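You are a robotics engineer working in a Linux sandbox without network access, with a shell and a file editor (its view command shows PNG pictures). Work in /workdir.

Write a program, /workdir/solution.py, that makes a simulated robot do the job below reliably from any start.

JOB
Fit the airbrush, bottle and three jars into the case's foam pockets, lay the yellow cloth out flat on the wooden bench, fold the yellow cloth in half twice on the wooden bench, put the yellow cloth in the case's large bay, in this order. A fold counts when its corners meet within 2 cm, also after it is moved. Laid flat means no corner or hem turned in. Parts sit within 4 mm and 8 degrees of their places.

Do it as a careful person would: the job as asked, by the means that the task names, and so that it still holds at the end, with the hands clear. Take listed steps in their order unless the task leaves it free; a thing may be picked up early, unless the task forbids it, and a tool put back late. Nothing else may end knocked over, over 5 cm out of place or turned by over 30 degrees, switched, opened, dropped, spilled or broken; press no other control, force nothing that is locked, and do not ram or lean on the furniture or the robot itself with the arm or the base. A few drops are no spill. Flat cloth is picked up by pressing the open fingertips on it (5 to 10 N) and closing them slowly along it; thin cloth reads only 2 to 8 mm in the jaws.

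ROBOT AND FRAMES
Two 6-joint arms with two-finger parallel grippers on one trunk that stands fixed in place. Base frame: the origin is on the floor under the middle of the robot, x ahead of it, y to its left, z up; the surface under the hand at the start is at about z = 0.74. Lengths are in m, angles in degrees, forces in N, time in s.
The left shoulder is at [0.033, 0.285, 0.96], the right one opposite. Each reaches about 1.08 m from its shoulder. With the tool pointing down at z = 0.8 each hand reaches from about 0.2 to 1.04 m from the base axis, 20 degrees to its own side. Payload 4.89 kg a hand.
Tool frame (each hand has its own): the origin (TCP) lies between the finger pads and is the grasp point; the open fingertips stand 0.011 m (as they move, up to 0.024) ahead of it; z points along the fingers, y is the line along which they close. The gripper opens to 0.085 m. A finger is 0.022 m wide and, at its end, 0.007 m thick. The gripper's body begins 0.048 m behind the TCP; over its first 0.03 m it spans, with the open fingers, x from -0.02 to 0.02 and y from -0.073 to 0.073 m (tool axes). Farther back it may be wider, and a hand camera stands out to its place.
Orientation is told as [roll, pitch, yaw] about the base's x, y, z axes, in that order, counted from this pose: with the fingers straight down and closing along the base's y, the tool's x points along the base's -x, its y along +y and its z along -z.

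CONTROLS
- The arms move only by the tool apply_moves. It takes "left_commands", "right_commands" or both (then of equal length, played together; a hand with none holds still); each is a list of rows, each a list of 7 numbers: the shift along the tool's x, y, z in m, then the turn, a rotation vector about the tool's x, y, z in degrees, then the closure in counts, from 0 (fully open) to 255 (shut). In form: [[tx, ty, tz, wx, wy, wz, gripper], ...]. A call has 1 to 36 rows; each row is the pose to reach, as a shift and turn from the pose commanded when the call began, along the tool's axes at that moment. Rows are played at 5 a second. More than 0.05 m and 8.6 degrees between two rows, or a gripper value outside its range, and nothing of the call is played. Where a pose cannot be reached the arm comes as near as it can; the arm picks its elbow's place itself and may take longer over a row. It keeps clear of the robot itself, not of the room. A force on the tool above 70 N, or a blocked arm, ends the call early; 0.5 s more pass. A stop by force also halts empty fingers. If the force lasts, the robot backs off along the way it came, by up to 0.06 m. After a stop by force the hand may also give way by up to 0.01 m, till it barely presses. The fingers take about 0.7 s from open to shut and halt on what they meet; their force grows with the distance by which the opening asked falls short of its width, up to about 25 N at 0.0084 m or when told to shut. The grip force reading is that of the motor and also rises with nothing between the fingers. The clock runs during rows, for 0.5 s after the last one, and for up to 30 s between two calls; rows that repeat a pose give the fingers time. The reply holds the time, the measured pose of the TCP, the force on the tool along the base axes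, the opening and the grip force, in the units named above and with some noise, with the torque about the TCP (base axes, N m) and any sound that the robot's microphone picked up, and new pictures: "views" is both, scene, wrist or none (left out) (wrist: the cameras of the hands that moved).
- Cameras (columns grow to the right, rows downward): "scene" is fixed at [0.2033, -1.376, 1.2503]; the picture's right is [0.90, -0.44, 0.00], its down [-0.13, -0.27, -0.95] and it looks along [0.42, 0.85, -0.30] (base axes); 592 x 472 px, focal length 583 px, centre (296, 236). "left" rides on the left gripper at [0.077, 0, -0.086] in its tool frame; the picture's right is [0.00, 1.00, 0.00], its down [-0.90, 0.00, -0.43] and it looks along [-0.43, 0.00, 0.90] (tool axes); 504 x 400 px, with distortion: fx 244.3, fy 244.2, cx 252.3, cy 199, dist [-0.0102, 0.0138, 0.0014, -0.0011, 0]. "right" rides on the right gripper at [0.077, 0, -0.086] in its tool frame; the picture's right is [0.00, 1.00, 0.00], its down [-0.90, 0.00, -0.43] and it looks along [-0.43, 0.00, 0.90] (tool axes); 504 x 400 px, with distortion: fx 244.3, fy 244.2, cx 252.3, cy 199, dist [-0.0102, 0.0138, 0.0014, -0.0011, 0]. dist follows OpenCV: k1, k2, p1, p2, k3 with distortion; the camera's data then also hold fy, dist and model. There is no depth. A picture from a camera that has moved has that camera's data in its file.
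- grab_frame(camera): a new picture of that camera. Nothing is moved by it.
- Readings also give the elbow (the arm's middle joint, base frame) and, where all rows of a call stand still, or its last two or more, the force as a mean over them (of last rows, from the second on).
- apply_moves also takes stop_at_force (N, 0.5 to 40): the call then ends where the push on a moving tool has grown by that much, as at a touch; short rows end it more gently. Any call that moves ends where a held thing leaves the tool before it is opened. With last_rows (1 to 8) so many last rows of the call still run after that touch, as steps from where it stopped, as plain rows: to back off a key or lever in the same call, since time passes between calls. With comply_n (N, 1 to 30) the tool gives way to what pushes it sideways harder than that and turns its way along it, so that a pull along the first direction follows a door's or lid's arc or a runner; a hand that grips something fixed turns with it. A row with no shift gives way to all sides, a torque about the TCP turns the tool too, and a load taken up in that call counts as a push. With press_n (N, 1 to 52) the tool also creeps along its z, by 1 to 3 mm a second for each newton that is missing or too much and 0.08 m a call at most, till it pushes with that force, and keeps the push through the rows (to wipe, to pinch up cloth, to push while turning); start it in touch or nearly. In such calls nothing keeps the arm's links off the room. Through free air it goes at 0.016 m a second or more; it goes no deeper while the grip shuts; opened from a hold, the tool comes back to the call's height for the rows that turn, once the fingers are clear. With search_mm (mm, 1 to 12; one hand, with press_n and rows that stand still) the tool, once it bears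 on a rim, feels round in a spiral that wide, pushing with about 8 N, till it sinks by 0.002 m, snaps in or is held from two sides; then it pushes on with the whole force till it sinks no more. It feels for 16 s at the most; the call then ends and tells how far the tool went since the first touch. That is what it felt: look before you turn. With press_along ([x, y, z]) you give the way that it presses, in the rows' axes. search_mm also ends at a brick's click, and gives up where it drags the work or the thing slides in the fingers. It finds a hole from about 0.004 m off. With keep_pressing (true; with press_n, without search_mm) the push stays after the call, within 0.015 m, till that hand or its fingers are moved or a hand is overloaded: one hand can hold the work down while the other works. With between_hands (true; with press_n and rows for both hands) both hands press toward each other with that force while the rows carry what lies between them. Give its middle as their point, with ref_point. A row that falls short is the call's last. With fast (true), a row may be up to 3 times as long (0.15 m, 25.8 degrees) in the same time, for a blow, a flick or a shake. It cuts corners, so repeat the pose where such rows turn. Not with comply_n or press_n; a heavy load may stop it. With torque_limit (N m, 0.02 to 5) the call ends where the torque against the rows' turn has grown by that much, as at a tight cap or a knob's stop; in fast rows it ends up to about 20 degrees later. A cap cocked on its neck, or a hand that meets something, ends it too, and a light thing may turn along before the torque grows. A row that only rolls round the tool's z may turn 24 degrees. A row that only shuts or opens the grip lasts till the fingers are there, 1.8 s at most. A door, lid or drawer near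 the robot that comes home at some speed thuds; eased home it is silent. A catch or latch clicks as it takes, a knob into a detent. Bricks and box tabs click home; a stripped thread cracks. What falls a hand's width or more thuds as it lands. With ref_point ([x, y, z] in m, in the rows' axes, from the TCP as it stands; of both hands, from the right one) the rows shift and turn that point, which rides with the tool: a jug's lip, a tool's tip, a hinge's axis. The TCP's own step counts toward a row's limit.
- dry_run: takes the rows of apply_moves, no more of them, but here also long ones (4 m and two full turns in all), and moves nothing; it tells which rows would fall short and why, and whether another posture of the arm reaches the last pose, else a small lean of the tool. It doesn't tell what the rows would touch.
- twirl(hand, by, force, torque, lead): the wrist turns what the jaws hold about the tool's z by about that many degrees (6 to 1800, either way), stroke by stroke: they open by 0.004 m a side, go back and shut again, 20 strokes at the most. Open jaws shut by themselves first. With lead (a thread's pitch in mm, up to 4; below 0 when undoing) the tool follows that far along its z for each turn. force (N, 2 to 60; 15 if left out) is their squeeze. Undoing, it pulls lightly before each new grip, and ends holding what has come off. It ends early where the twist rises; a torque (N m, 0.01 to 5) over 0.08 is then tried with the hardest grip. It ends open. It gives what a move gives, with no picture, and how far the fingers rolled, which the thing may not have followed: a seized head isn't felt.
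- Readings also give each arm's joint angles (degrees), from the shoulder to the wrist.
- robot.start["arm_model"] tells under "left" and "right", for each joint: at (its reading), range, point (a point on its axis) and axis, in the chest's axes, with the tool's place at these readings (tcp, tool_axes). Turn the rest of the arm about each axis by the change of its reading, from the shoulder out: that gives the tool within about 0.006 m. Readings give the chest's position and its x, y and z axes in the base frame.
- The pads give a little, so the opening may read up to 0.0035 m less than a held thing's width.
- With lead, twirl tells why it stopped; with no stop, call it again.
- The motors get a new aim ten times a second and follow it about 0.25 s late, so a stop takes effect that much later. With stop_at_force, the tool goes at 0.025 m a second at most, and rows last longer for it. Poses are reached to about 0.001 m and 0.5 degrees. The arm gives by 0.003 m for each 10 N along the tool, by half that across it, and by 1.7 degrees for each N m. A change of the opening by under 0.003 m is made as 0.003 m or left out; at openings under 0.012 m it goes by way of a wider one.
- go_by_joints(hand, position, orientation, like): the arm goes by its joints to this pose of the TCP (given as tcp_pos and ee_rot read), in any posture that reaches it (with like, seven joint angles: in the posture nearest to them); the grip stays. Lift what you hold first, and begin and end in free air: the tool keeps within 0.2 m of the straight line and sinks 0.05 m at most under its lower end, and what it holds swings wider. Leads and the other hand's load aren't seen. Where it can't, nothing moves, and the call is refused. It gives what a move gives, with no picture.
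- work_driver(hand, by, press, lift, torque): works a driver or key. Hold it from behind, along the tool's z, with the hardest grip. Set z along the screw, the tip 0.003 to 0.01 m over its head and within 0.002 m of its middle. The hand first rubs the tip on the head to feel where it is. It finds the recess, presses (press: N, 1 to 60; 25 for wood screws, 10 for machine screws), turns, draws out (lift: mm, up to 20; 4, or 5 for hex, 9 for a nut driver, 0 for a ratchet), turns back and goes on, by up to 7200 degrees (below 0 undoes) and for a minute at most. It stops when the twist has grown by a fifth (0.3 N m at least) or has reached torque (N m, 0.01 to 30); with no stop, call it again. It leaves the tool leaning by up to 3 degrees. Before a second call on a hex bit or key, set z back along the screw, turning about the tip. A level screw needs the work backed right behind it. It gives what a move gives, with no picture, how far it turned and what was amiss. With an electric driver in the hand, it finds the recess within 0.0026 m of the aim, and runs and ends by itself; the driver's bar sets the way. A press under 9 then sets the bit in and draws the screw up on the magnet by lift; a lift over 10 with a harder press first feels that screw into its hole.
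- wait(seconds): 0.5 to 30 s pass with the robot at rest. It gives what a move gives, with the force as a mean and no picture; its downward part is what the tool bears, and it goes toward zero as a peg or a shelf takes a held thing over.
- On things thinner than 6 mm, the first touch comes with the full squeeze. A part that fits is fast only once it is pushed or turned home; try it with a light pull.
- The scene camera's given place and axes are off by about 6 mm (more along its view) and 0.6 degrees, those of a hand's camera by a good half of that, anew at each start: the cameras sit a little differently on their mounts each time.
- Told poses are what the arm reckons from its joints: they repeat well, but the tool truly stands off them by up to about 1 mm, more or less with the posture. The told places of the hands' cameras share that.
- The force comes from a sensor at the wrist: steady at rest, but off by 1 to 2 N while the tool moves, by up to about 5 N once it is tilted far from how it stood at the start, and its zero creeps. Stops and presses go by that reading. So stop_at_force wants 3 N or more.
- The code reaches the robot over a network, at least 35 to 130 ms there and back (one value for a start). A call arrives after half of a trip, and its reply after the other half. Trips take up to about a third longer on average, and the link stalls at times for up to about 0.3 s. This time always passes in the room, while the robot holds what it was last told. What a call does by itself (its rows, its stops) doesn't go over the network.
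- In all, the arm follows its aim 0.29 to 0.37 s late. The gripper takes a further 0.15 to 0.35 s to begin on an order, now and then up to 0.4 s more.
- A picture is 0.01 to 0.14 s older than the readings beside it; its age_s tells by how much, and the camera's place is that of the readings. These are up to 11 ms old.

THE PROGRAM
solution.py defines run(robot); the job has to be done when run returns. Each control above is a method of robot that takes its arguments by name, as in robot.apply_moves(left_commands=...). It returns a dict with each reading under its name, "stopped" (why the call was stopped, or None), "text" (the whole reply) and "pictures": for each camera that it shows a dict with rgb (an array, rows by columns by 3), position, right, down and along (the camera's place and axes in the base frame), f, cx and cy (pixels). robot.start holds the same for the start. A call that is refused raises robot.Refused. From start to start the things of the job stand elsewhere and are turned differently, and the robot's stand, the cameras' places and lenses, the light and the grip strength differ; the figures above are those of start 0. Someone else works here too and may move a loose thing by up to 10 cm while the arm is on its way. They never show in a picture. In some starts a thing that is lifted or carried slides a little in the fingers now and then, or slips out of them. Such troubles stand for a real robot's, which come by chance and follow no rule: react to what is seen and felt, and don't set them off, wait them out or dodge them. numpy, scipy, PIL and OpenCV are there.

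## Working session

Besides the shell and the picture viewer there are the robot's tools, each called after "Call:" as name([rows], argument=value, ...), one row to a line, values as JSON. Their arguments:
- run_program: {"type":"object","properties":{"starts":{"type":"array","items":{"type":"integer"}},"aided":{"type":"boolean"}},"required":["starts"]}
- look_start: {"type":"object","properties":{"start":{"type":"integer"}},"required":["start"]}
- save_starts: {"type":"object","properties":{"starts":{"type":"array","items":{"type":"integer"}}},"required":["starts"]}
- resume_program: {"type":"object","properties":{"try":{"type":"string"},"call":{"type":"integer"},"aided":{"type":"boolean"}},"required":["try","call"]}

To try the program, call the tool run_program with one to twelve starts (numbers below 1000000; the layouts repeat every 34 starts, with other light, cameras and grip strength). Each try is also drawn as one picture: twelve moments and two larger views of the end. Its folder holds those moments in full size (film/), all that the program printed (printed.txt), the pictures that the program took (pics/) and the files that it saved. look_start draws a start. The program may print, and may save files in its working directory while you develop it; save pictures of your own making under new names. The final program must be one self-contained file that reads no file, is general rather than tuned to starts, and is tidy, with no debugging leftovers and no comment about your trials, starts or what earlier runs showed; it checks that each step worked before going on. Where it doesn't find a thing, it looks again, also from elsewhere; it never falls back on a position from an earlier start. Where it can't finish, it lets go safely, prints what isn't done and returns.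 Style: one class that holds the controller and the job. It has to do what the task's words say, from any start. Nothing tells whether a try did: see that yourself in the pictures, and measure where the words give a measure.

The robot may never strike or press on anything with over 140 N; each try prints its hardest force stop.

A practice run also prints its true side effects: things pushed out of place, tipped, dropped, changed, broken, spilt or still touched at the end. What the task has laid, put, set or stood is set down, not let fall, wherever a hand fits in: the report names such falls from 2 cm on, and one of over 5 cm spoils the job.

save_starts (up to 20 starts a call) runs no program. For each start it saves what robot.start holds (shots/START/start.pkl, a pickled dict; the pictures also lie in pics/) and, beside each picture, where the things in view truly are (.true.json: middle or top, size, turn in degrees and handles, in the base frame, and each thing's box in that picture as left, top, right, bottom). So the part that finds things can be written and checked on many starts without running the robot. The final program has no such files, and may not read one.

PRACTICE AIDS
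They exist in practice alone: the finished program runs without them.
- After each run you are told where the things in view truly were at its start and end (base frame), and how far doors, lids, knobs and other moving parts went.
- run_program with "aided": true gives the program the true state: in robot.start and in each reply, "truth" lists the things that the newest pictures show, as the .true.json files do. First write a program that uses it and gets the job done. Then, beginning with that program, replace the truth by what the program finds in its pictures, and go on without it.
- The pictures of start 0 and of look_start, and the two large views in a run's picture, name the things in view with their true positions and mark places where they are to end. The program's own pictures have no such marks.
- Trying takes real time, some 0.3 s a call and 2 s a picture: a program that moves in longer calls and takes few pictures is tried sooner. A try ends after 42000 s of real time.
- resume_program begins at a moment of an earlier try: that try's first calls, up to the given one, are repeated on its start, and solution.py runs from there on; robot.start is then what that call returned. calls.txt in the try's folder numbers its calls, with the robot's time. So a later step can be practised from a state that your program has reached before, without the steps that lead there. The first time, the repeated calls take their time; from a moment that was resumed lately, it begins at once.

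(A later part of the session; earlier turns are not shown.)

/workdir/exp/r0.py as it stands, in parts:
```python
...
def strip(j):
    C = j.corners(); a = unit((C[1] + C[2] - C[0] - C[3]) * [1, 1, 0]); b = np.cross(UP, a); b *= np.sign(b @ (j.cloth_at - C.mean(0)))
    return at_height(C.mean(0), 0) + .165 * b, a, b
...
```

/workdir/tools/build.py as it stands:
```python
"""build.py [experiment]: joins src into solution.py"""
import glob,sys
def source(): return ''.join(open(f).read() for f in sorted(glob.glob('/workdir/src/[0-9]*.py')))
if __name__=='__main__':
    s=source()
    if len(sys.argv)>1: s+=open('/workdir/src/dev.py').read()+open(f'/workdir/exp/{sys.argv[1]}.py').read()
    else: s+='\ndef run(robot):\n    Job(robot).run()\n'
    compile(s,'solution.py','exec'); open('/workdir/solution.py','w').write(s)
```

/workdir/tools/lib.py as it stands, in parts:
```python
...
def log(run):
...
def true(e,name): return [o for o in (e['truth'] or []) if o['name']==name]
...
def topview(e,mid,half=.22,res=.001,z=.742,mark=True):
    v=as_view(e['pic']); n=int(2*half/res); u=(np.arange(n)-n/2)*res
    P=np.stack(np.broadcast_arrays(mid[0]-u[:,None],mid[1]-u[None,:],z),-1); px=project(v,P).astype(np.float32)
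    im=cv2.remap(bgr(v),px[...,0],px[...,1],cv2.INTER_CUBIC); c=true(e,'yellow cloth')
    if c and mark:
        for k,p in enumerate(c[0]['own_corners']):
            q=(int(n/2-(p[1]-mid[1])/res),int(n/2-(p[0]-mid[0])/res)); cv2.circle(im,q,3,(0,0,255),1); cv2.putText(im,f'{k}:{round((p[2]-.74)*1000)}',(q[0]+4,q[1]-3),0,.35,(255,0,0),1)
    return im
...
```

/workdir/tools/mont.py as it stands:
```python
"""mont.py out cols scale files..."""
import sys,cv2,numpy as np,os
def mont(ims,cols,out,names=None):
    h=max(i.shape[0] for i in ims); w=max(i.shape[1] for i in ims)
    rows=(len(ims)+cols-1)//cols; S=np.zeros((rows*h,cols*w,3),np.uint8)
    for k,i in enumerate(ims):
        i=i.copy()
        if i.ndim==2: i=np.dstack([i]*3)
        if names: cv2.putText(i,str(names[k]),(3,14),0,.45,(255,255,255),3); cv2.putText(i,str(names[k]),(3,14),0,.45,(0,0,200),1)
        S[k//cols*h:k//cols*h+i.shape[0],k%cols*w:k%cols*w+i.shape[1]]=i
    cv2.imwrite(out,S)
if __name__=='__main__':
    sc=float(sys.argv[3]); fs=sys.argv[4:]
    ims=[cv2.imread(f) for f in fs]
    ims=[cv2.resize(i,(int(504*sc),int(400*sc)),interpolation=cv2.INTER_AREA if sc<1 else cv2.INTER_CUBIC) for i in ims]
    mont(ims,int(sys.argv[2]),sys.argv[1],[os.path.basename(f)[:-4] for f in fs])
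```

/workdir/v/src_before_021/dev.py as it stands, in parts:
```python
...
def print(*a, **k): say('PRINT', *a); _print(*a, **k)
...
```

```bash
cd /workdir && tools/story.sh 014 15 16 18 19 20 21 22 23 40 42 46 47 2>&1 | cut -c1-260
```

```text
=== 15
 <packed 597 1648>
611 #67 a.18 108,201 T117,164,86,127 N0FF P.bite4.8 tip373+ tip409+ S375 D['left',/0
715 #77 a.53 332,196 T281,318,334,307 P.spre2.4 S290 D-180/-53 smT
770 #81 a.82 326,280 T300,323,335,180 N0FF TUGT(86,-180,60)
791 #82 a.88 296,332 T329,336,335,182 N0FF P.spre2.4/2.4 D-180/94 smF
843 #86 a.90 335,297 T337,303,327,309 N0FF TUGT(-1,-180,100)
862 #87 a1.03 337,334 T335,335,336,337 N0TT P.fold2.4/2.4 D-90/0
906 #91 a.53 169,339 T3,335,6,336 N1TT FV2_probe P.fold3.6/3.6
939 #94 a.50 168,327 T15,333,4,318 N1TT FV1 P.fold12.8/2.0
978 #97 a.50 167,327 T33,332,4,303 N1TFf FV2 P.fold12.0/4.0 D-180/2
1015 #101 a.28 175,177 T74,22,37,26 N2TF SV0.022_5 P.stow2.4 D92/-86
1058 #107 a.19 158,137 T67,74,32,102 N2FF P.bite9.2 tip316+ tip312+ tip385+ S345 D['left',/-10
1198 #121 a.45 316,168 T212,298,166,256 P.spre4.4 S237 D0/23 smT <ERR SystemError('real time is up')>
=== 16
 <packed 602 1745>
645 #78 a.19 183,117 T112,153,86,102 N0FF !touch_down: 0.047 stopped in row 6 (right hand): the force on P.bite12.4 <the hanging cloth isn't to be seen> !put_down: 0.060 stopped in row 28 (right hand): the force o
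701 #84 a.13 133,118 T96,129,87,65 N0FF P.bite8.8 <the hanging cloth isn't to be seen>
759 #90 a.20 138,168 T74,159,136,54 N0FF P.bite5.9 tip278+ tip398+ S361 D['left',/-20
867 #100 a.54 234,291 T281,296,332,326 P.spre2.3 S291 D0/73 smF !rise: 0.030 stopped in row 4 (right hand): the held thi
924 #104 a.88 310,319 T288,297,316,320 N0FF TUGF(93,0,0) P.spre2.3/2.3 S285 D-180/87 smT
980 #108 a.81 267,332 T322,261,288,297 N0FF P.spre7.6/2.9 S297 D0/2 smF
1029 #112 a.94 323,325 T318,289,300,332 N0FF TUGF(97,0,0) P.spre3.2/2.9 D-180/83 smT
1083 #116 a.87 329,290 T299,324,265,328 N0FF TUGF(-7,-180,0) P.spre2.3/6.8 S299 D0/7 smF
1135 #120 a.88 333,287 T294,320,290,333 N0FF TUGT(175,0,100)
1154 #121 a1.01 332,333 T329,328,327,328 N0TT P.fold2.3/2.3 D-90/6
1197 #125 a.52 168,335 T328,14,334,4 N1TT FV0 <ERR SystemError('real time is up')>
=== 18
 <packed 765 2433>
829 #169 a.25 242,118 T128,239,56,152 N0FF P.bite5.9 tip289+ tip407+ S374 D['left',/-30
943 #179 a.49 331,189 T324,234,316,256 P.spre2.4 S238 D0/84 smT !rise: -1.000  right hand out of reach, approached as fa !rise: -1.000  right hand out of reach, approached as fa
1002 #183 a.85 329,285 T321,249,245,290 N0FF TUGF(89,0,0) P.spre2.4/2.4 S307 D-180/91 smF
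1058 #187 a.91 331,300 T327,289,308,316 N0FF P.spre2.8/2.1 S292 D-180/95 smT
1118 #191 a.91 307,332 T335,335,262,333 N0FF TUGF(-82,-180,0) P.spre2.4/2.4 D10/92 smF
1179 #196 a.90 297,332 T332,310,317,288 N0FF TUGF(-161,10,0) P.spre2.4/2.4 S302 D-180/-19 smT
1232 #200 a.82 269,334 T333,267,335,271 N0FF TUGT(2,-180,100)
1252 #201 a.83 270,334 T333,269,334,272 N0FF P.spre2.4/2.4 D-20/-22 smF
1306 #205 a.78 336,253 T331,238,337,237 N0FF P.spre2.4/2.4 D-180/20 smT
1357 #209 a.83 268,336 T336,267,336,268 N0FF TUGT(-0,-180,100)
1378 #210 a.83 270,336 T335,269,336,268 N0FF <ERR SystemError('real time is up')>
=== 19
 <packed 627 1754>
640 #71 a.23 211,122 T121,185,88,129 N0FF P.bite7.4 tip227+ tip400+ S370 D['left',/20
748 #81 a.50 212,281 T274,332,311,280 P.spre2.7 S281 D-180/33 smF
801 #85 a.64 274,265 T148,265,316,291 N0FF P.bite3.1 tip379+ tip412+ S379 D['left',/-30
910 #95 a.47 318,186 T335,269,324,249 P.spre3.5 S234 D0/-24 smT
964 #99 a.41 332,166 T288,212,298,252 N0FF P.bite6.2 tip371+ tip403+ S370 D['left',/20
1069 #109 a.49 187,304 T332,259,311,267 P.spre2.3 S246 D-180/36 smF
1122 #113 a.73 304,264 T289,305,206,287 N0FF P.spre2.7/2.7 S269 D-180/-89 <ERR SystemError('real time is up')>
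=== 20
 <packed 527 1481>
571 #70 a.19 210,107 T125,195,84,133 N0FF P.bite1.7 tip424+ tip412+ S377 D['left',/0
686 #80 a.48 186,311 T293,220,336,246 P.spre2.0 S300 D0/38 smT !rise: -1.000  right hand out of reach, approached as fa
740 #84 a.80 329,261 T324,309,330,236 N0FF P.spre2.4/2.4 D-180/7 smF
788 #88 a.84 275,335 T337,269,331,269 N0FF TUGT(4,-180,100)
812 #90 a1.03 336,334 T336,335,332,334 N0TT P.fold2.4/2.4 D-90/-4
851 #94 a.52 337,168 T5,338,8,333 N1TT FV0 P.fold4.1/2.7
884 #97 a.50 170,323 T5,322,5,317 N1TT FV1 P.fold5.1/2.4
922 #100 a.47 171,307 T6,316,4,309 N1TT FV2 P.fold9.9/2.7
957 #103 a.48 170,310 T6,316,4,308 N1TT FV0 P.fold9.5/2.7
988 #106 a.47 170,306 T6,316,6,307 N1TT FV1 P.fold10.5/4.8 D-180/2
1030 #110 a.28 175,176 T2,41,26,19 N2TFf SV0.022_5 !shift: 0.059 stopped in row 5 (right hand): the held thi P.stow!0.0
1061 #114 a.28 176,176 T2,42,26,19 N2TFf SV0.03_5 P.stow2.0 D-168/20
1106 #120 a.33 196,203 T146,200,84,25 N2FF P.bite9.5 !bite: 0.072  heard: thud, thud, thud !find_tip: 0.007  heard: thud tip427+ tip416+ S384 D['left',/0
1214 #130 a.57 221,296 T261,312,330,274 <ERR SystemError('real time is up')>
=== 21
 <packed 449 1268>
521 #72 a.22 128,208 T128,199,100,134 N0FF P.bite2.4 tip388+ tip416+ S376 D['left',/-10
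621 #82 a.56 292,237 T237,336,318,205 P.spre2.4 S289 D160/-60 smF
674 #86 a.88 326,294 T337,312,296,313 N0FF TUGT(-21,160,100)
697 #88 a1.03 332,337 T336,337,330,335 N0TT P.fold2.4/2.4 D-90/-69
741 #92 a.47 336,151 T335,38,337,39 N1TFf FV1 P.fold2.4/3.2
779 #95 a.45 330,149 T332,51,314,39 N1TF FV2 P.fold11.2/2.4
813 #98 a.43 316,150 T317,48,314,37 N1TF FV0 P.fold7.6/5.2 D0/-3
856 #102 a.26 158,180 T18,73,19,50 N2TF SV0.03_5 !hurry: -1.000  right hand out of reach, approached as fa P.stow4.0 D11/17
900 #108 a.22 178,137 T31,51,8,31 N2TF <stowed 901 5618 52.8>
=== 22
 <packed 645 1744>
657 #71 a.18 102,194 T123,170,91,123 N0FF P.bite6.5 <the hanging cloth isn't to be seen> !put_down: 0.060 stopped in row 31 (left hand): the force on
719 #77 a.11 108,115 T102,112,33,32 N0FF P.bite7.2 <the hanging cloth isn't to be seen> !put_down: 0.060 stopped in row 29 (left hand): the force on
777 #83 a.15 99,175 T119,158,56,31 N0FF P.bite10.6 <the hanging cloth isn't to be seen>
834 #89 a.16 131,144 T89,66,32,95 N0FF P.bite5.7 tip257+ tip305+ tip291+ tip425+ S387 D['left',/0
1029 #107 a.55 274,253 T332,289,248,308 P.spre2.3 S317 D-180/-49 smT
1086 #111 a.85 279,330 T271,335,296,324 N0FF TUGF(4,-180,0) P.spre2.3/2.3 D0/-4 smF !rise: 0.052 stopped in row 4 (left hand): the held thin
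1144 #116 a.91 292,337 T330,318,282,335 N0FF TUGF(97,0,0) P.spre2.7/2.3 D170/73 smT
1197 #120 a.79 331,262 T293,279,329,263 N0FF <ERR SystemError('real time is up')>
=== 23
 <packed 542 1537>
586 #69 a.26 112,270 T111,251,34,176 N0FF P.bite2.0 tip401+ tip412+ S372 D['left',/-30
697 #79 a.54 237,280 T266,320,325,271 P.spre2.4 S294 D0/80 smF
752 #83 a.80 330,267 T326,270,324,285 N0FF P.spre2.4/2.4 S288 D-180/11 smT
806 #87 a.82 334,267 T332,268,329,264 N0FF P.spre7.7/7.7 D-180/12 smF
853 #91 a.75 256,328 T321,220,335,295 N0FF P.spre11.7/2.9 S301 D-180/5 smT
909 #96 a.64 224,327 T334,162,332,256 N0FF P.bite6.8 tip425+ tip343+ tip363+ <ERR SystemError('real time is up')>
=== 40
 <packed 410 1285>
423 #51 a.22 112,223 T119,207,64,148 N0FF P.bite5.5 tip253+ tip356+ tip416 !take_tip: 0.034 stopped in row 2 (right hand): the held thi+ S375 D['left',/0
562 #65 a.49 322,184 T264,318,147,302 P.spre2.5 S268 D-180/-40 smT <the cloth isn't where it was> <ERR Trouble("the cloth isn't folded in t>
=== 42
 <packed 607 1717>
678 #83 a.16 194,91 T109,170,43,116 N0FF P.bite12.1 tip281+ tip313 !take_tip: -1.000  left hand out of reach, approached as far !go: 0.024  left hand out of reach, approached as far  !go: 0.025  left hand out of reach, approached as far - tip314 !take_tip: -1.
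918 #113 a.20 187,120 T87,45,98,89 N0FF P.bite7.7 tip241+ tip383 !take_tip: 0.004  left hand out of reach, approached as far + S365 D['left',/-10
1023 #123 a.40 282,175 T323,258,268,299 P.spre3.5 S249 D170/-56 smT
1078 #127 a.68 288,266 T326,179,299,243 N0FF P.bite3.3 tip353+ <ERR SystemError('real time is up')>
=== 46
 <packed 649 1769>
663 #67 a.21 106,221 T122,214,57,136 N0FF P.bite3.1 tip356+ tip396+ S359 D['left',/0
779 #77 a.45 305,186 T316,248,288,314 P.spre2.4 S298 D-180/-48 smF
832 #81 a.84 277,331 T320,257,336,298 N0FF TUGT(3,-180,100)
855 #83 a1.03 336,333 T332,335,336,334 N0TT P.fold2.4/2.4 D90/87
898 #87 a.52 336,169 T336,5,337,10 N1TT FV0_probe P.fold3.1/2.4
935 #90 a.49 168,319 T315,8,335,19 N1TT FV2 P.fold3.1/4.3
974 #93 a.48 316,166 T292,4,320,30 N1TFf FV0 P.fold3.1/2.9
1011 #96 a.49 322,166 T308,5,330,27 N1TFf FV1 P.fold2.9/7.7
1046 #99 a.49 323,166 T305,5,331,29 N1TFf FV2 P.fold2.9/3.6
1083 #102 a.48 316,167 T307,6,331,28 N1TFf FV0 P.fold2.9/12.5
1123 #105 a.47 305,170 T306,5,328,28 N1TFf FV1 P.fold4.3/3.6 D-180/-12
1165 #109 a.28 180,172 T20,3,30,46 N2TFf SV0.03_5 P.stow11.5 D-160/18
1212 #115 a.41 239,223 T24,74,208,253 N2FF P.bite2.9 tip366+ tip409+ S372 D['left',/0 <ERR SystemError('real time is up')>
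=== 47
 <packed 655 1787>
668 #76 a.20 177,129 T115,178,77,126 N0FF P.bite3.2 tip364+ tip401+ S365 D['left',/0
771 #86 a.55 289,230 T278,320,312,238 P.spre2.6 S302 D-180/-53 smF
821 #90 a.67 271,282 T273,317,247,133 N0FF P.spre2.9/4.5 S267 D0/65 smT !rise: -1.000  right hand out of reach, approached as fa !rise: -1.000  right hand out of reach, approached as fa
878 #94 a.65 302,246 T260,317,297,68 N0FF P.bite4.5 tip340+ tip405 !take_tip: 0.007  left hand out of reach, approached as far + S370 D['left',/0
981 #104 a.49 308,194 T274,329,231,310 P.spre2.6 S297 D-180/-43 smF
1034 #108 a.87 330,290 T276,333,284,327 N0FF TUGT(-2,-180,100)
1054 #109 a1.02 335,333 T336,331,310,318 N0FF TUGT(-177,-180,100)
1072 #110 a1.02 335,333 T336,332,313,317 N0FF P.spre2.6/2.6 D-180/89 smT
1133 #115 a.93 333,306 T334,333,312,256 N0FF TUGF(81,-180,0) P.spre2.6/2.6 D-180/99 smF
1189 #119 a.90 299,333 T333,330,235,310 N0FF TUGT(-75,-180,60)
1212 #121 a.97 316,338 T334,332,270,327 N0FF TUGF(-169,-180,0) P.spre2.6/2.6 D0/74 smT !rise: -1.000  right hand out of reach, approached as fa !rise: -1.000  right hand out of reach, approached as fa
1265 #125 a.92 332,305 T332,335,311,259 N0FF TUGT(-98,0,100)
1285 #126 a1.02 337,331 T334,334,313,317 N0TFf P.fold2.6/2.6 D-90/9
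1328 #130 a.52 339,167 T6,336,21,321 N1TT FV2_probe <ERR SystemError('real time is up')>
```

```bash
cd /workdir && cat tools/t_raw.py tools/t_tags.py tools/lib.py && grep -n "SHAPE\|TRUE seen\|TUG\|NEAT" runs/014_start47/dev.txt | tail -32 | cut -c1-230
```

```text
"""t_raw.py run:start:i,j,k ... : whole pictures"""
exec(open('/workdir/tools/lib.py').read())
N=int(os.environ.get('N',6)); S=float(os.environ.get('SC',.6)); ims=[]
for a in sys.argv[1:]:
    run,s,ii=a.split(':'); L=log(f'{run}_start{s}')
    for i in map(int,ii.split(',')):
        e=L[i]; im=corners_on(e) if true(e,'yellow cloth') else bgr(as_view(e['pic'])); im=np.ascontiguousarray(cv2.resize(im,(int(504*S),int(400*S)))); cv2.putText(im,f'{s}:{i} {e["tag"][:14]} {e["cam"][0]}',(2,12),0,.45,(0,0,255),1); ims.append(im)
ims+=[np.zeros_like(ims[0])]*(-len(ims)%N)
cv2.imwrite('/workdir/v/a.png',np.vstack([np.hstack(ims[k:k+N]) for k in range(0,len(ims),N)]))
"""t_tags.py run:start:from:to ... : crops of all looks in a range"""
exec(open('/workdir/tools/lib.py').read())
N=int(os.environ.get('N',6)); S=int(os.environ.get('S',310)); ims=[]; only=os.environ.get('TAG','')
import re
for a in sys.argv[1:]:
    run,s,f,t=a.split(':'); L=log(f'{run}_start{s}')
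    for i in range(int(f),min(int(t)+1,len(L))):
        e=L[i]; tag=e['tag']
        if not re.search(only,tag): continue
        v=as_view(e['pic']); c=true(e,'yellow cloth')
        if e['cam']=='scene': sc=3.; im=crop(corners_on(e,sc),project(v,np.array(c[0]['centre']))*sc,S,S) if c else cv2.resize(bgr(v),(S,S))
        elif 'see_cloth' in tag or tag in('fold1','fold2','laid','set'): im=topview(e,c[0]['centre'],.2,.4/S)[:S,:S]
        else: im=cv2.resize(corners_on(e)[:,52:452],(S,S))
        im=np.ascontiguousarray(cv2.resize(im,(S,S))); cv2.putText(im,f'{s}:{i} {tag[:14]} {e["cam"][0]}',(2,12),0,.45,(0,0,255),1); ims.append(im)
ims+=[np.zeros_like(ims[0])]*(-len(ims)%N)
cv2.imwrite('/workdir/v/a.png',np.vstack([np.hstack(ims[k:k+N]) for k in range(0,len(ims),N)]))
import pickle,json,sys,glob,os
sys.path.insert(0,'/workdir/tools')
from mont import mont
import build
exec(build.source())
class Pic(dict):
    def __missing__(s,k):
        if k!='rgb': raise KeyError(k)
        return np.ascontiguousarray(cv2.imread(s['file'])[...,::-1])
def log(run):
    d=f'/workdir/runs/{run}'
    if os.path.exists(d+'/log.pkl'): return woods(pickle.load(open(d+'/log.pkl','rb')))
    f=open(d+'/log2.pkl','rb'); L=[]
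    try:
        while 1: L.append(pickle.load(f))
    except EOFError: pass
    files=sorted((x for x in glob.glob(d+'/pics/*.png') if not os.path.basename(x).startswith('000_')),key=lambda x:int(os.path.basename(x).split('_')[0]))
    if not glob.glob(d+'/pics/000_*'): files=files[len(files)-len(L):]
    for e,x in zip(L,files): e['pic']=Pic(e['pic'],file=x); assert e['cam'] in os.path.basename(x)
    L=L[:len(files)]
    W={e['cam']:e['wood'] for e in L if e['wood'] is not None}
    for e in L:
        if e['wood'] is None: e['wood']=W.get(e['cam'])
    return L
def bgr(v,sc=1):
    im=np.ascontiguousarray(v.rgb[...,::-1]); return im if sc==1 else cv2.resize(im,None,fx=sc,fy=sc,interpolation=cv2.INTER_AREA if sc<1 else cv2.INTER_CUBIC)
def true(e,name): return [o for o in (e['truth'] or []) if o['name']==name]
def corners_on(e,sc=1):
    v=as_view(e['pic']); im=bgr(v,sc); c=true(e,'yellow cloth')
    if c:
        for k,p in enumerate(project(v,c[0]['own_corners'])*sc):
            cv2.circle(im,tuple(map(int,p)),4,(0,0,255),1); cv2.putText(im,str(k),(int(p[0])+5,int(p[1])),0,.4,(255,0,0),1)
    return im
def topview(e,mid,half=.22,res=.001,z=.742,mark=True):
    v=as_view(e['pic']); n=int(2*half/res); u=(np.arange(n)-n/2)*res
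    P=np.stack(np.broadcast_arrays(mid[0]-u[:,None],mid[1]-u[None,:],z),-1); px=project(v,P).astype(np.float32)
    im=cv2.remap(bgr(v),px[...,0],px[...,1],cv2.INTER_CUBIC); c=true(e,'yellow cloth')
    if c and mark:
        for k,p in enumerate(c[0]['own_corners']):
            q=(int(n/2-(p[1]-mid[1])/res),int(n/2-(p[0]-mid[0])/res)); cv2.circle(im,q,3,(0,0,255),1); cv2.putText(im,f'{k}:{round((p[2]-.74)*1000)}',(q[0]+4,q[1]-3),0,.35,(255,0,0),1)
    return im
def cloth_top(e,half=.22,res=.0012): return topview(e,true(e,'yellow cloth')[0]['centre'],half,res)
def rect(v,mid,yaw,hx,hy,res,z):
    """top view in a frame: x right, y up"""
    x=np.arange(-hx,hx,res); y=np.arange(hy,-hy,-res); X,Y=np.meshgrid(x,y)
    P=at_height(mid,z)+X[...,None]*toward(yaw)+Y[...,None]*toward(yaw+90); px=project(v,P).astype(np.float32)
    return cv2.remap(bgr(v),px[...,0],px[...,1],cv2.INTER_CUBIC)
def gamma(im,g=.6): return (255*(im/255.)**g).astype(np.uint8)

def rpose(r,h): return np.array(r[h+'_tcp_pos']),tool(*r[h+'_ee_rot'])
def mounts(s):
    f=f'/workdir/v/mount{s}.pkl'
    if not os.path.exists(f):
        st=pickle.load(open(f'/workdir/shots/{s}/start.pkl','rb')); M={'scene':np.zeros(6)}
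        for h in HANDS:
            v=in_tool_axes(as_view(st['pictures'][h]),rpose(st,h)); V=[v]
            if s<12: V+=[Record(**{**vars(v),'rgb':e['pic']['rgb']}) for e in log(f'009_start{s}') if e['cam']==h and e['tag']=='survey']
            M[h],q=mount_error(V); M[h+'q']=q
        pickle.dump(M,open(f,'wb'))
    return pickle.load(open(f,'rb'))
def things(s): return json.load(open(f'/workdir/shots/{s}/pics/000_scene.true.json'))['things']
def cview(e,s):
    v=add_colours(remounted(as_view(e['pic']),mounts(s%34)[e['cam']] if s<24 else np.zeros(6)),e['wood']); h=e['cam']
    if h!='scene':
        p,R=rpose(e['reading'],h); hide(v,[p+b@R.T for b in gripper_bodies(e['reading'][h+'_gripper_width'])])
    return v
def draw_part(im,v,part,col=(0,255,0),sc=1):
    for c,(P,W) in part_outline(part.kind,part.R.T@(v.origin-part.p)).items():
        for p in (project(v,part.p+P@part.R.T)+.5)*sc-.5: cv2.circle(im,tuple(np.round(np.clip(p,-9,3000)).astype(int).tolist()),0,col,-1)
_add=add_colours
def add_colours(v,wood=None): return _add(v,wood if wood is not None else wood_colour([v],.74))
def woods(L):
    W={}
    for h in HANDS+('scene',):
        V=[e for e in L if e['cam']==h and ('survey' in e['tag'] or 'calib' in e['tag'] or h=='scene')][:3] or [e for e in L if e['cam']==h and e['reading'][h+'_tcp_pos'][2]>1.0][:3]
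        if not V: continue
        vs=[as_view(e['pic']) for e in V]
        for v,e in zip(vs,V):
            if h!='scene': p,R=rpose(e['reading'],h); hide(v,[p+b@R.T for b in gripper_bodies(e['reading'][h+'_gripper_width'])])
        W[h]=wood_colour(vs,.74)
    for e in L: e['wood']=W.get(e['cam'])
    return L
def lview(e):
    v=add_colours(remounted(as_view(e['pic']),e.get('mount',np.zeros(6))),e['wood']); h=e['cam']
    if h!='scene':
        p,R=rpose(e['reading'],h); hide(v,[p+b@R.T for b in gripper_bodies(e['reading'][h+'_gripper_width'])])
    return v
def crop(im,c,w,h):
    im=cv2.copyMakeBorder(im,h,h,w,w,cv2.BORDER_CONSTANT); c=np.clip(np.round(c).astype(int),0,[im.shape[1]-2*w,im.shape[0]-2*h]); return im[c[1]+h//2:c[1]+h//2+h,c[0]+w//2:c[0]+w//2+w]
mm=lambda v:np.round(1000*np.asarray(v,float),1)
def true_part(kind,o):
    c=np.array(o['centre']); return Record(kind=kind,p=c-kind.length/2*UP,R=np.eye(3))
def full_view(e):
    v=remounted(as_view(e['pic']),e['mount']); r=e['reading']
    for h in HANDS:
        p,R=np.array(r[h+'_tcp_pos']),tool(*r[h+'_ee_rot']); hide(v,[p+b@R.T for b in gripper_bodies(r[h+'_gripper_width'])])
    return add_colours(v,e['wood'])
def job(s=0):
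    return Job(Record(start=pickle.load(open(f'/workdir/shots/{s}/start.pkl','rb'))))
549:TRUE seen open 0.85 sides [276. 333. 284. 327.] diag [426. 440.] z [1. 6. 3. 7.]
550:NEAT 0 3 seen False true False 
556:TUG True way -2 led -180 fault 2 by 100
560:SHAPE 109 area 1.02 sure 1.00 size [335.3 332.9] ex 4.0 lack 9.5 blunt [ 2.   2.5 13.7  8.1] tips [(101, 9), (97, 3), (82, 6), (91, 3)]
561:TRUE seen open 1.0 sides [336. 331. 310. 318.] diag [467. 448.] z [1. 5. 3. 1.]
562:NEAT 0 4 seen False true False 
568:TUG True way -177 led -180 fault 8 by 100
572:SHAPE 110 area 1.02 sure 1.00 size [335.  333.3] ex 3.2 lack 8.9 blunt [ 1.5  2.8 12.8  7.7] tips [(103, 12), (96, 4), (87, 4), (90, 4)]
573:TRUE seen open 1.0 sides [336. 332. 313. 317.] diag [467. 450.] z [1. 5. 3. 1.]
574:NEAT 0 5 seen False true False 
602:SHAPE 115 area 0.93 sure 1.00 size [333.2 306.5] ex 25.8 lack 26.0 blunt [ 6.8 31.9 11.5  6. ] tips [(84, 9), (107, 6), (95, 5), (87, 3)]
603:TRUE seen open 0.91 sides [334. 333. 312. 256.] diag [432. 439.] z [3. 3. 3. 1.]
604:NEAT 0 6 seen False true False 
605:TUG False way 81 led -180 fault 2 by 0
631:SHAPE 119 area 0.90 sure 1.00 size [298.6 333.3] ex 25.6 lack 25.6 blunt [23.  31.5  5.7  3.1] tips [(99, 3), (87, 3), (121, 8), (95, 4)]
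632:TRUE seen open 0.88 sides [333. 330. 235. 310.] diag [429. 419.] z [1. 2. 8. 1.]
633:NEAT 0 7 seen False true False 
639:TUG True way -75 led -180 fault 5 by 60
645:SHAPE 121 area 0.97 sure 1.00 size [316.2 338.5] ex 11.5 lack 17.3 blunt [11.2 21.8  4.6  2.9] tips [(97, 4), (90, 3), (105, 5), (101, 7)]
646:TRUE seen open 0.95 sides [334. 332. 270. 327.] diag [449. 443.] z [1. 2. 1. 1.]
647:NEAT 0 8 seen False true False 
648:TUG False way -169 led -180 fault 14 by 0
675:SHAPE 125 area 0.92 sure 1.00 size [331.8 305.4] ex 26.9 lack 23.9 blunt [ 9.5  3.9  8.9 29.1] tips [(93, 4), (91, 3), (90, 7), (104, 2)]
676:TRUE seen open 0.91 sides [332. 335. 311. 259.] diag [433. 438.] z [1. 2. 3. 1.]
677:NEAT 0 9 seen False true False 
683:TUG True way -98 led 0 fault 2 by 100
687:SHAPE 126 area 1.02 sure 1.00 size [336.7 331.3] ex 3.5 lack 10.9 blunt [15.3  4.5  6.4  0.5] tips [(92, 5), (94, 5), (89, 4), (110, 7)]
688:TRUE seen open 1.0 sides [334. 334. 313. 317.] diag [472. 445.] z [1. 2. 3. 1.]
689:NEAT 0 10 seen True true False forced
710:SHAPE 130 area 0.52 sure 1.00 size [339.  167.1] ex 3.0 lack 11.4 blunt [ 3.3 13.2  2.2  1.3] tips [(91, 2), (82, 6), (93, 5), (105, 7)]
711:TRUE seen open 0.52 sides [  6. 336.  21. 321.] diag [341. 317.] z [2. 1. 1. 3.]
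712:NEAT 1 10 seen True true True 
```

```bash
cd /workdir && rm -f v/a.png && cat > /tmp/c.py <<'E'
exec(open('/workdir/tools/lib.py').read())
L=log('014_start47'); ims=[]
for i in (108,109,110,115,119,121,125,126):
    e=L[i]; C=np.array(true(e,'yellow cloth')[0]['own_corners'])
    a=cv2.resize(topview(e,true(e,'yellow cloth')[0]['centre'],.2,.001),(360,360)); cv2.putText(a,str(i),(2,12),0,.5,(0,0,255),1)
    b=cv2.resize(topview(e,C[3],.045,.00025,mark=False),(360,360))
    ims+=[a,b]
cv2.imwrite('v/a.png',np.vstack([np.hstack(ims[k:k+4]) for k in range(0,len(ims),4)]))
E
python3 /tmp/c.py
```

```text
(no output)
```

View /workdir/v/a.png

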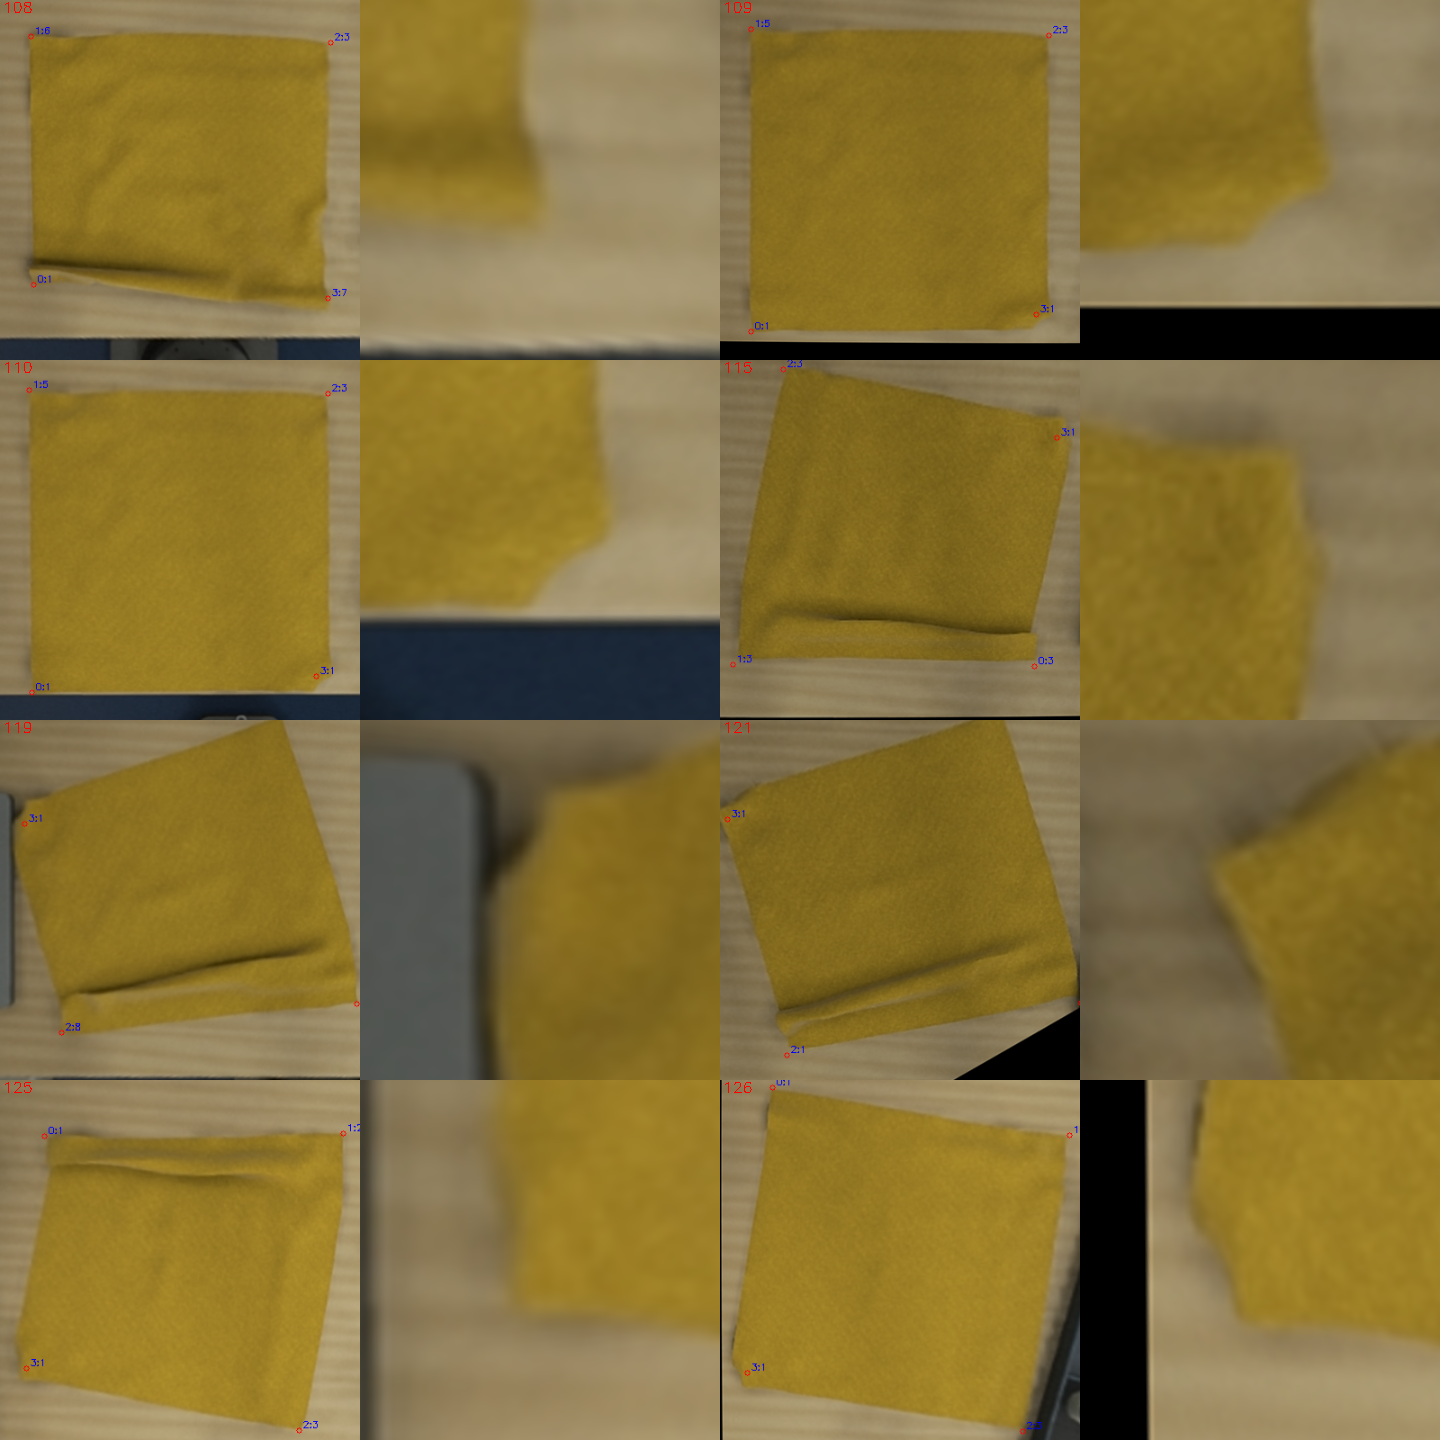

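```bash
cd /workdir && cat > /tmp/c.py <<'E'
exec(open('/workdir/tools/lib.py').read())
import re
for d in sorted(glob.glob('runs/0*')):
    if not os.path.exists(d+'/dev.txt'): continue
    t=open(d+'/dev.txt').read().split('\n'); out=[]
    for i,l in enumerate(t):
        if l.startswith('SHAPE') and t[i+1].startswith('TRUE seen'):
            w=l.split(); a=float(w[3])
            if a>.95: out.append(f"#{w[1]} {a} "+','.join(x.strip('.') for x in re.search(r'sides \[(.*?)\]',t[i+1])[1].split()))
    if out: print(d[5:],' | '.join(out))
E
python3 /tmp/c.py
```

```text
013_start10 #120 0.96 319,302,334,336 | #135 0.98 315,301,334,333
013_start12 #98 0.98 304,332,337,334 | #108 0.96 333,276,333,334
013_start5 #96 0.98 333,320,270,335 | #106 1.02 334,332,335,336
013_start7 #90 0.99 335,300,335,334 | #95 1.01 334,314,331,336 | #100 0.98 336,332,314,334 | #105 1.01 334,319,334,331
013_start9 #113 1.01 324,334,329,330
014_start15 #87 1.03 335,335,336,337
014_start16 #121 1.01 329,328,327,328
014_start20 #90 1.03 336,335,332,334
014_start21 #88 1.03 336,337,330,335
014_start46 #83 1.03 332,335,336,334
014_start47 #109 1.02 336,331,310,318 | #110 1.02 336,332,313,317 | #121 0.97 334,332,270,327 | #126 1.02 334,334,313,317
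```

```bash
cd /workdir && cat tools/dry2.py tools/fake.py tools/ed.py /tmp/t.py; ls shots | tr '\n' ' '
```

```text
"""Plans the whole cloth job on a kinematic stand-in with made-up cloth shapes."""
exec(open('/workdir/tools/lib.py').read()); from fake import Fake; import time,traceback
def poly_shape(C):
    C=np.array(C)*[1,1,0]; rim=along_lines(np.stack([C,np.roll(C,-1,0)],1),.0016)[0]
    g=np.stack(np.mgrid[0:1.3:SHAPE_STEP,-.7:.7:SHAPE_STEP,0:1],-1)[:,:,0]; m=np.zeros(g.shape[:2],np.uint8)
    cv2.fillPoly(m,[np.int32((C[:,:2]+[0,.7])/SHAPE_STEP)[:,::-1]],1); m=m>0
    return Record(rim=rim,sure=np.ones(len(rim),bool),inner=g[m],middle=g[m].mean(0),area=m.sum()*SHAPE_STEP**2,shade=lambda p:0*p[...,0])
def rect_at(mid,yaw,l,w): return mid+np.array([(1,1,0),(-1,1,0),(-1,-1,0),(1,-1,0)])*[l/2,w/2,0]@turn(UP,yaw).T
hanging_tip=lambda v,r:Record(length=.41,grip=np.array([-.07,-.01,.388]),along=toward(85),miss=0)
class Dry(Job):
    def __init__(s,n):
        super().__init__(Fake(n)); T=things(n); get=lambda k:[o for o in T if o['name']==k][0]; b=get('wooden bench')['top']
        s.bench=Record(near=b[0]-.395,far=b[0]+.395,left=b[1]+.595,right=b[1]-.595); o=get('airbrush case')
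        s.case=at_height(o['centre'],.74),turn(UP,o['yaw']); s.boxes['case']=box_at(o['centre'],o['yaw'],CASE_SIZE,.7715)
        o=get('airbrush board'); s.boxes['board']=box_at(o['centre'],o['yaw'],BOARD_SIZE,.748); s.boxes['shirt']=box_at([b[0]+.11,b[1]+.387],0,[.25,.26],.81,.1)
        s.homes={k:x.middle for k,x in s.boxes.items()}; s.packed=set(range(5)); s.cloth_at=at_height(get('yellow cloth')['centre'],.74)
        s.C=s.cloth_at+.08*RING; s.out=[]; s.n=0; s.bad=[]; s.state=0
    def survey(s): pass
    def check_case(s,*a): return True
    def has_layers(s,*a): return True
    def tug(s,sh,side): ok=super().tug(sh,side); s.out.append(f"tug{int(ok)}"); s.C=np.array(s.C)+ok*(s.cloth_at-sh.middle)*[1,1,0]; return ok
    def look(s,c): return Record(origin=np.zeros(3),axes=np.eye(3))
    def see_cloth(s,*a,**k):
        hand,(pose,)=s.over(s.cloth_at,s.top+(a[0] if a else .41),(-.01,)); s.come({hand:pose},FULL_OPENING); return poly_shape(s.C)
    def push(s,name,away): m=s.boxes[name].middle; super().push(name,away); s.out.append(f'push {name} {norm(s.boxes[name].middle-m):.3f}')
    def drag(s,lay):
        super().drag(lay); f=sys._getframe(1).f_code.co_name; o=toward(lay.out); a=toward(lay.out+90); back=lay.end-lay.depth*o
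        s.out.append(f"{f[:4]}{len(lay.hold)}:{lay.out:.0f}/{lay.swing:.0f}{'L'*(lay.lean>0)} {1000*getattr(lay,'gap',0):.0f}")
        if f=='open_out': s.C=[lay.end+.233*a,lay.end-.233*a,lay.end-.233*o]
        if f=='spread':
            s.n+=1; back=back+.03*o; s.C=rect_at(back+.165*o,lay.out,.33,.33)
            if s.n==2: s.C=rect_at(back+.15*o,lay.out,.30,.33); s.out.append(f'x={s.C[:,0].min():.2f}-{s.C[:,0].max():.2f} near {s.bench.near:.2f}'); return
            if s.n<3: k=(2,0)[s.n-1]; C=s.C; s.C=[c for i in range(4) for c in ([C[i]] if i!=k else [C[i]+.06*unit(C[i-1]-C[i]),C[i]+.06*unit(C[(i+1)%4]-C[i])])]
        if f=='fold': s.state+=1; s.C=rect_at(back+.0825*o,lay.out,.165,.33/s.state)
        if f=='stow': s.C=rect_at(back+.0825*o,lay.out,.165,.165)
    def play(s,poses,closures=None,**o):
        lee=s.leeway(poses)
        if lee<.003: s.bad.append(([sys._getframe(k).f_code.co_name for k in(2,3,4)],round(lee,3)))
        return super().play(poses,closures,**o)
for n in map(int,sys.argv[1:]):
    j=Dry(n); t=time.process_time()
    try: j.make_room(); j.put_cloth_away()
    except Exception: print(traceback.format_exc()[-500:])
    print(n,round(j.reading['clock']),'cpu',round(time.process_time()-t),' | '.join(j.out)[:330],str(j.bad)[:120])
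"""Runs solution.py against a kinematic stand-in (no physics) to catch slips in the code."""
import pickle,json,sys,os,numpy as np
from scipy.spatial.transform import Rotation as Ro
class Fake:
    class Refused(Exception): pass
    def __init__(s,n,pics=None):
        s.start=pickle.load(open(f'/workdir/shots/{n}/start.pkl','rb')); s.start['truth']=json.load(open(f'/workdir/shots/{n}/pics/000_scene.true.json'))['things']
        s.r={k:v for k,v in s.start.items() if k not in('pictures','arm_model')}; s.r['text']=''; s.r['stopped']=None
    def apply_moves(s,left_commands=None,right_commands=None,fast=False,**k):
        D=np.diag([-1.,1,-1])
        for h,c in(('left',left_commands),('right',right_commands)):
            if c is None: continue
            a=np.array([[0]*7]+c); m=3 if fast else 1
            assert len(c)<=36 and np.linalg.norm(np.diff(a[:,:3],axis=0),axis=1).max()<=.05*m,('step',np.linalg.norm(np.diff(a[:,:3],axis=0),axis=1).max())
            rs=Ro.from_rotvec(a[:,3:6],degrees=True); t=np.degrees((rs[:-1].inv()*rs[1:]).magnitude()).max(); assert t<=8.6*m,('turn',t)
            R=Ro.from_euler('xyz',s.r[h+'_ee_rot'],degrees=True).as_matrix()@D
            s.r[h+'_tcp_pos']=(s.r[h+'_tcp_pos']+R@a[-1,:3]).round(4).tolist()
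            s.r[h+'_ee_rot']=Ro.from_matrix(R@rs[-1].as_matrix()@D).as_euler('xyz',degrees=True).round(1).tolist()
            s.r[h+'_gripper_width']=round(max(.0853*(1-a[-1,6]/255),.002),4); n=len(c)
        s.r['clock']+=n*.2+.6
        return dict(s.r)
    def wait(s,seconds): s.r['clock']+=seconds; return dict(s.r)
    def grab_frame(s,camera): return dict(pictures=s.start['pictures'],truth=s.start['truth'],text='',stopped=None)
def sub(f,a,b,n=1):
    f='/workdir/src/'+f if '/' not in f else f
    s=open(f).read(); assert s.count(a)>=1,(f,a); open(f,'w').write(s.replace(a,b,n))
def cut(f,a,b,new):
    f='/workdir/src/'+f if '/' not in f else f
    s=open(f).read(); i=s.index(a); k=s.index(b,i) if b else len(s); open(f,'w').write(s[:i]+new+s[k:])
import sys; sys.path.insert(0,'/workdir/tools')
from fake import Fake
exec(open('/workdir/solution.py').read())
src=open('/workdir/tools/dry2.py').read()
exec(src[src.index('def poly_shape'):src.index('class Dry')])
things=lambda s: json.load(open(f'/workdir/shots/{s}/pics/000_scene.true.json'))['things']
_see=Job.see_cloth; _drag=Job.drag
def see(s,*a,**k): s.look('left'); return poly_shape(s.C)
Job.see_cloth=see
def drag(s,lay):
    _drag(s,lay); f=sys._getframe(2).f_code.co_name; o=toward(lay.out); a=toward(lay.out+90); back=lay.end-lay.depth*o
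    if f=='open_out': s.C=[lay.end+.233*a,lay.end-.233*a,lay.end-.233*o]
    if f=='spread': s.C=rect_at(back+.165*o,lay.out,.33,.33)
    if f=='fold': s.st+=1; s.C=rect_at(back+.0825*o,lay.out,.165,.33/s.st)
    if f=='stow': s.C=rect_at(back+.0825*o,lay.out,.165,.165)
Job.drag=drag
def pack(s):
    T=things(3); get=lambda k:[o for o in T if o['name']==k][0]; b=get('wooden bench')['top']
    s.bench=Record(near=b[0]-.395,far=b[0]+.395,left=b[1]+.595,right=b[1]-.595); o=get('airbrush case')
    s.case=at_height(o['centre'],.74),turn(UP,o['yaw']); s.boxes['case']=box_at(o['centre'],o['yaw'],CASE_SIZE,.7715)
    o=get('airbrush board'); s.boxes['board']=box_at(o['centre'],o['yaw'],BOARD_SIZE,.748); s.boxes['shirt']=box_at([b[0]+.11,b[1]+.387],0,[.25,.26],.81,.1)
    s.homes={k:x.middle for k,x in s.boxes.items()}; s.packed=set(range(5)); s.cloth_at=at_height(get('yellow cloth')['centre'],.74); s.C=s.cloth_at+.08*RING; s.st=0
Job.pack=pack; Job.check_case=lambda *a:True; Job.check_pockets=lambda *a:True; Job.has_layers=lambda *a:True; Job.calibrate=lambda s:None; Job.survey=lambda s:None
run(Fake(3))
0 1 10 11 12 13 14 15 16 17 18 19 2 20 21 22 23 3 34 35 36 37 38 39 4 40 41 42 43 44 45 46 47 48 49 5 50 51 52 53 6 7 8 9 
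```

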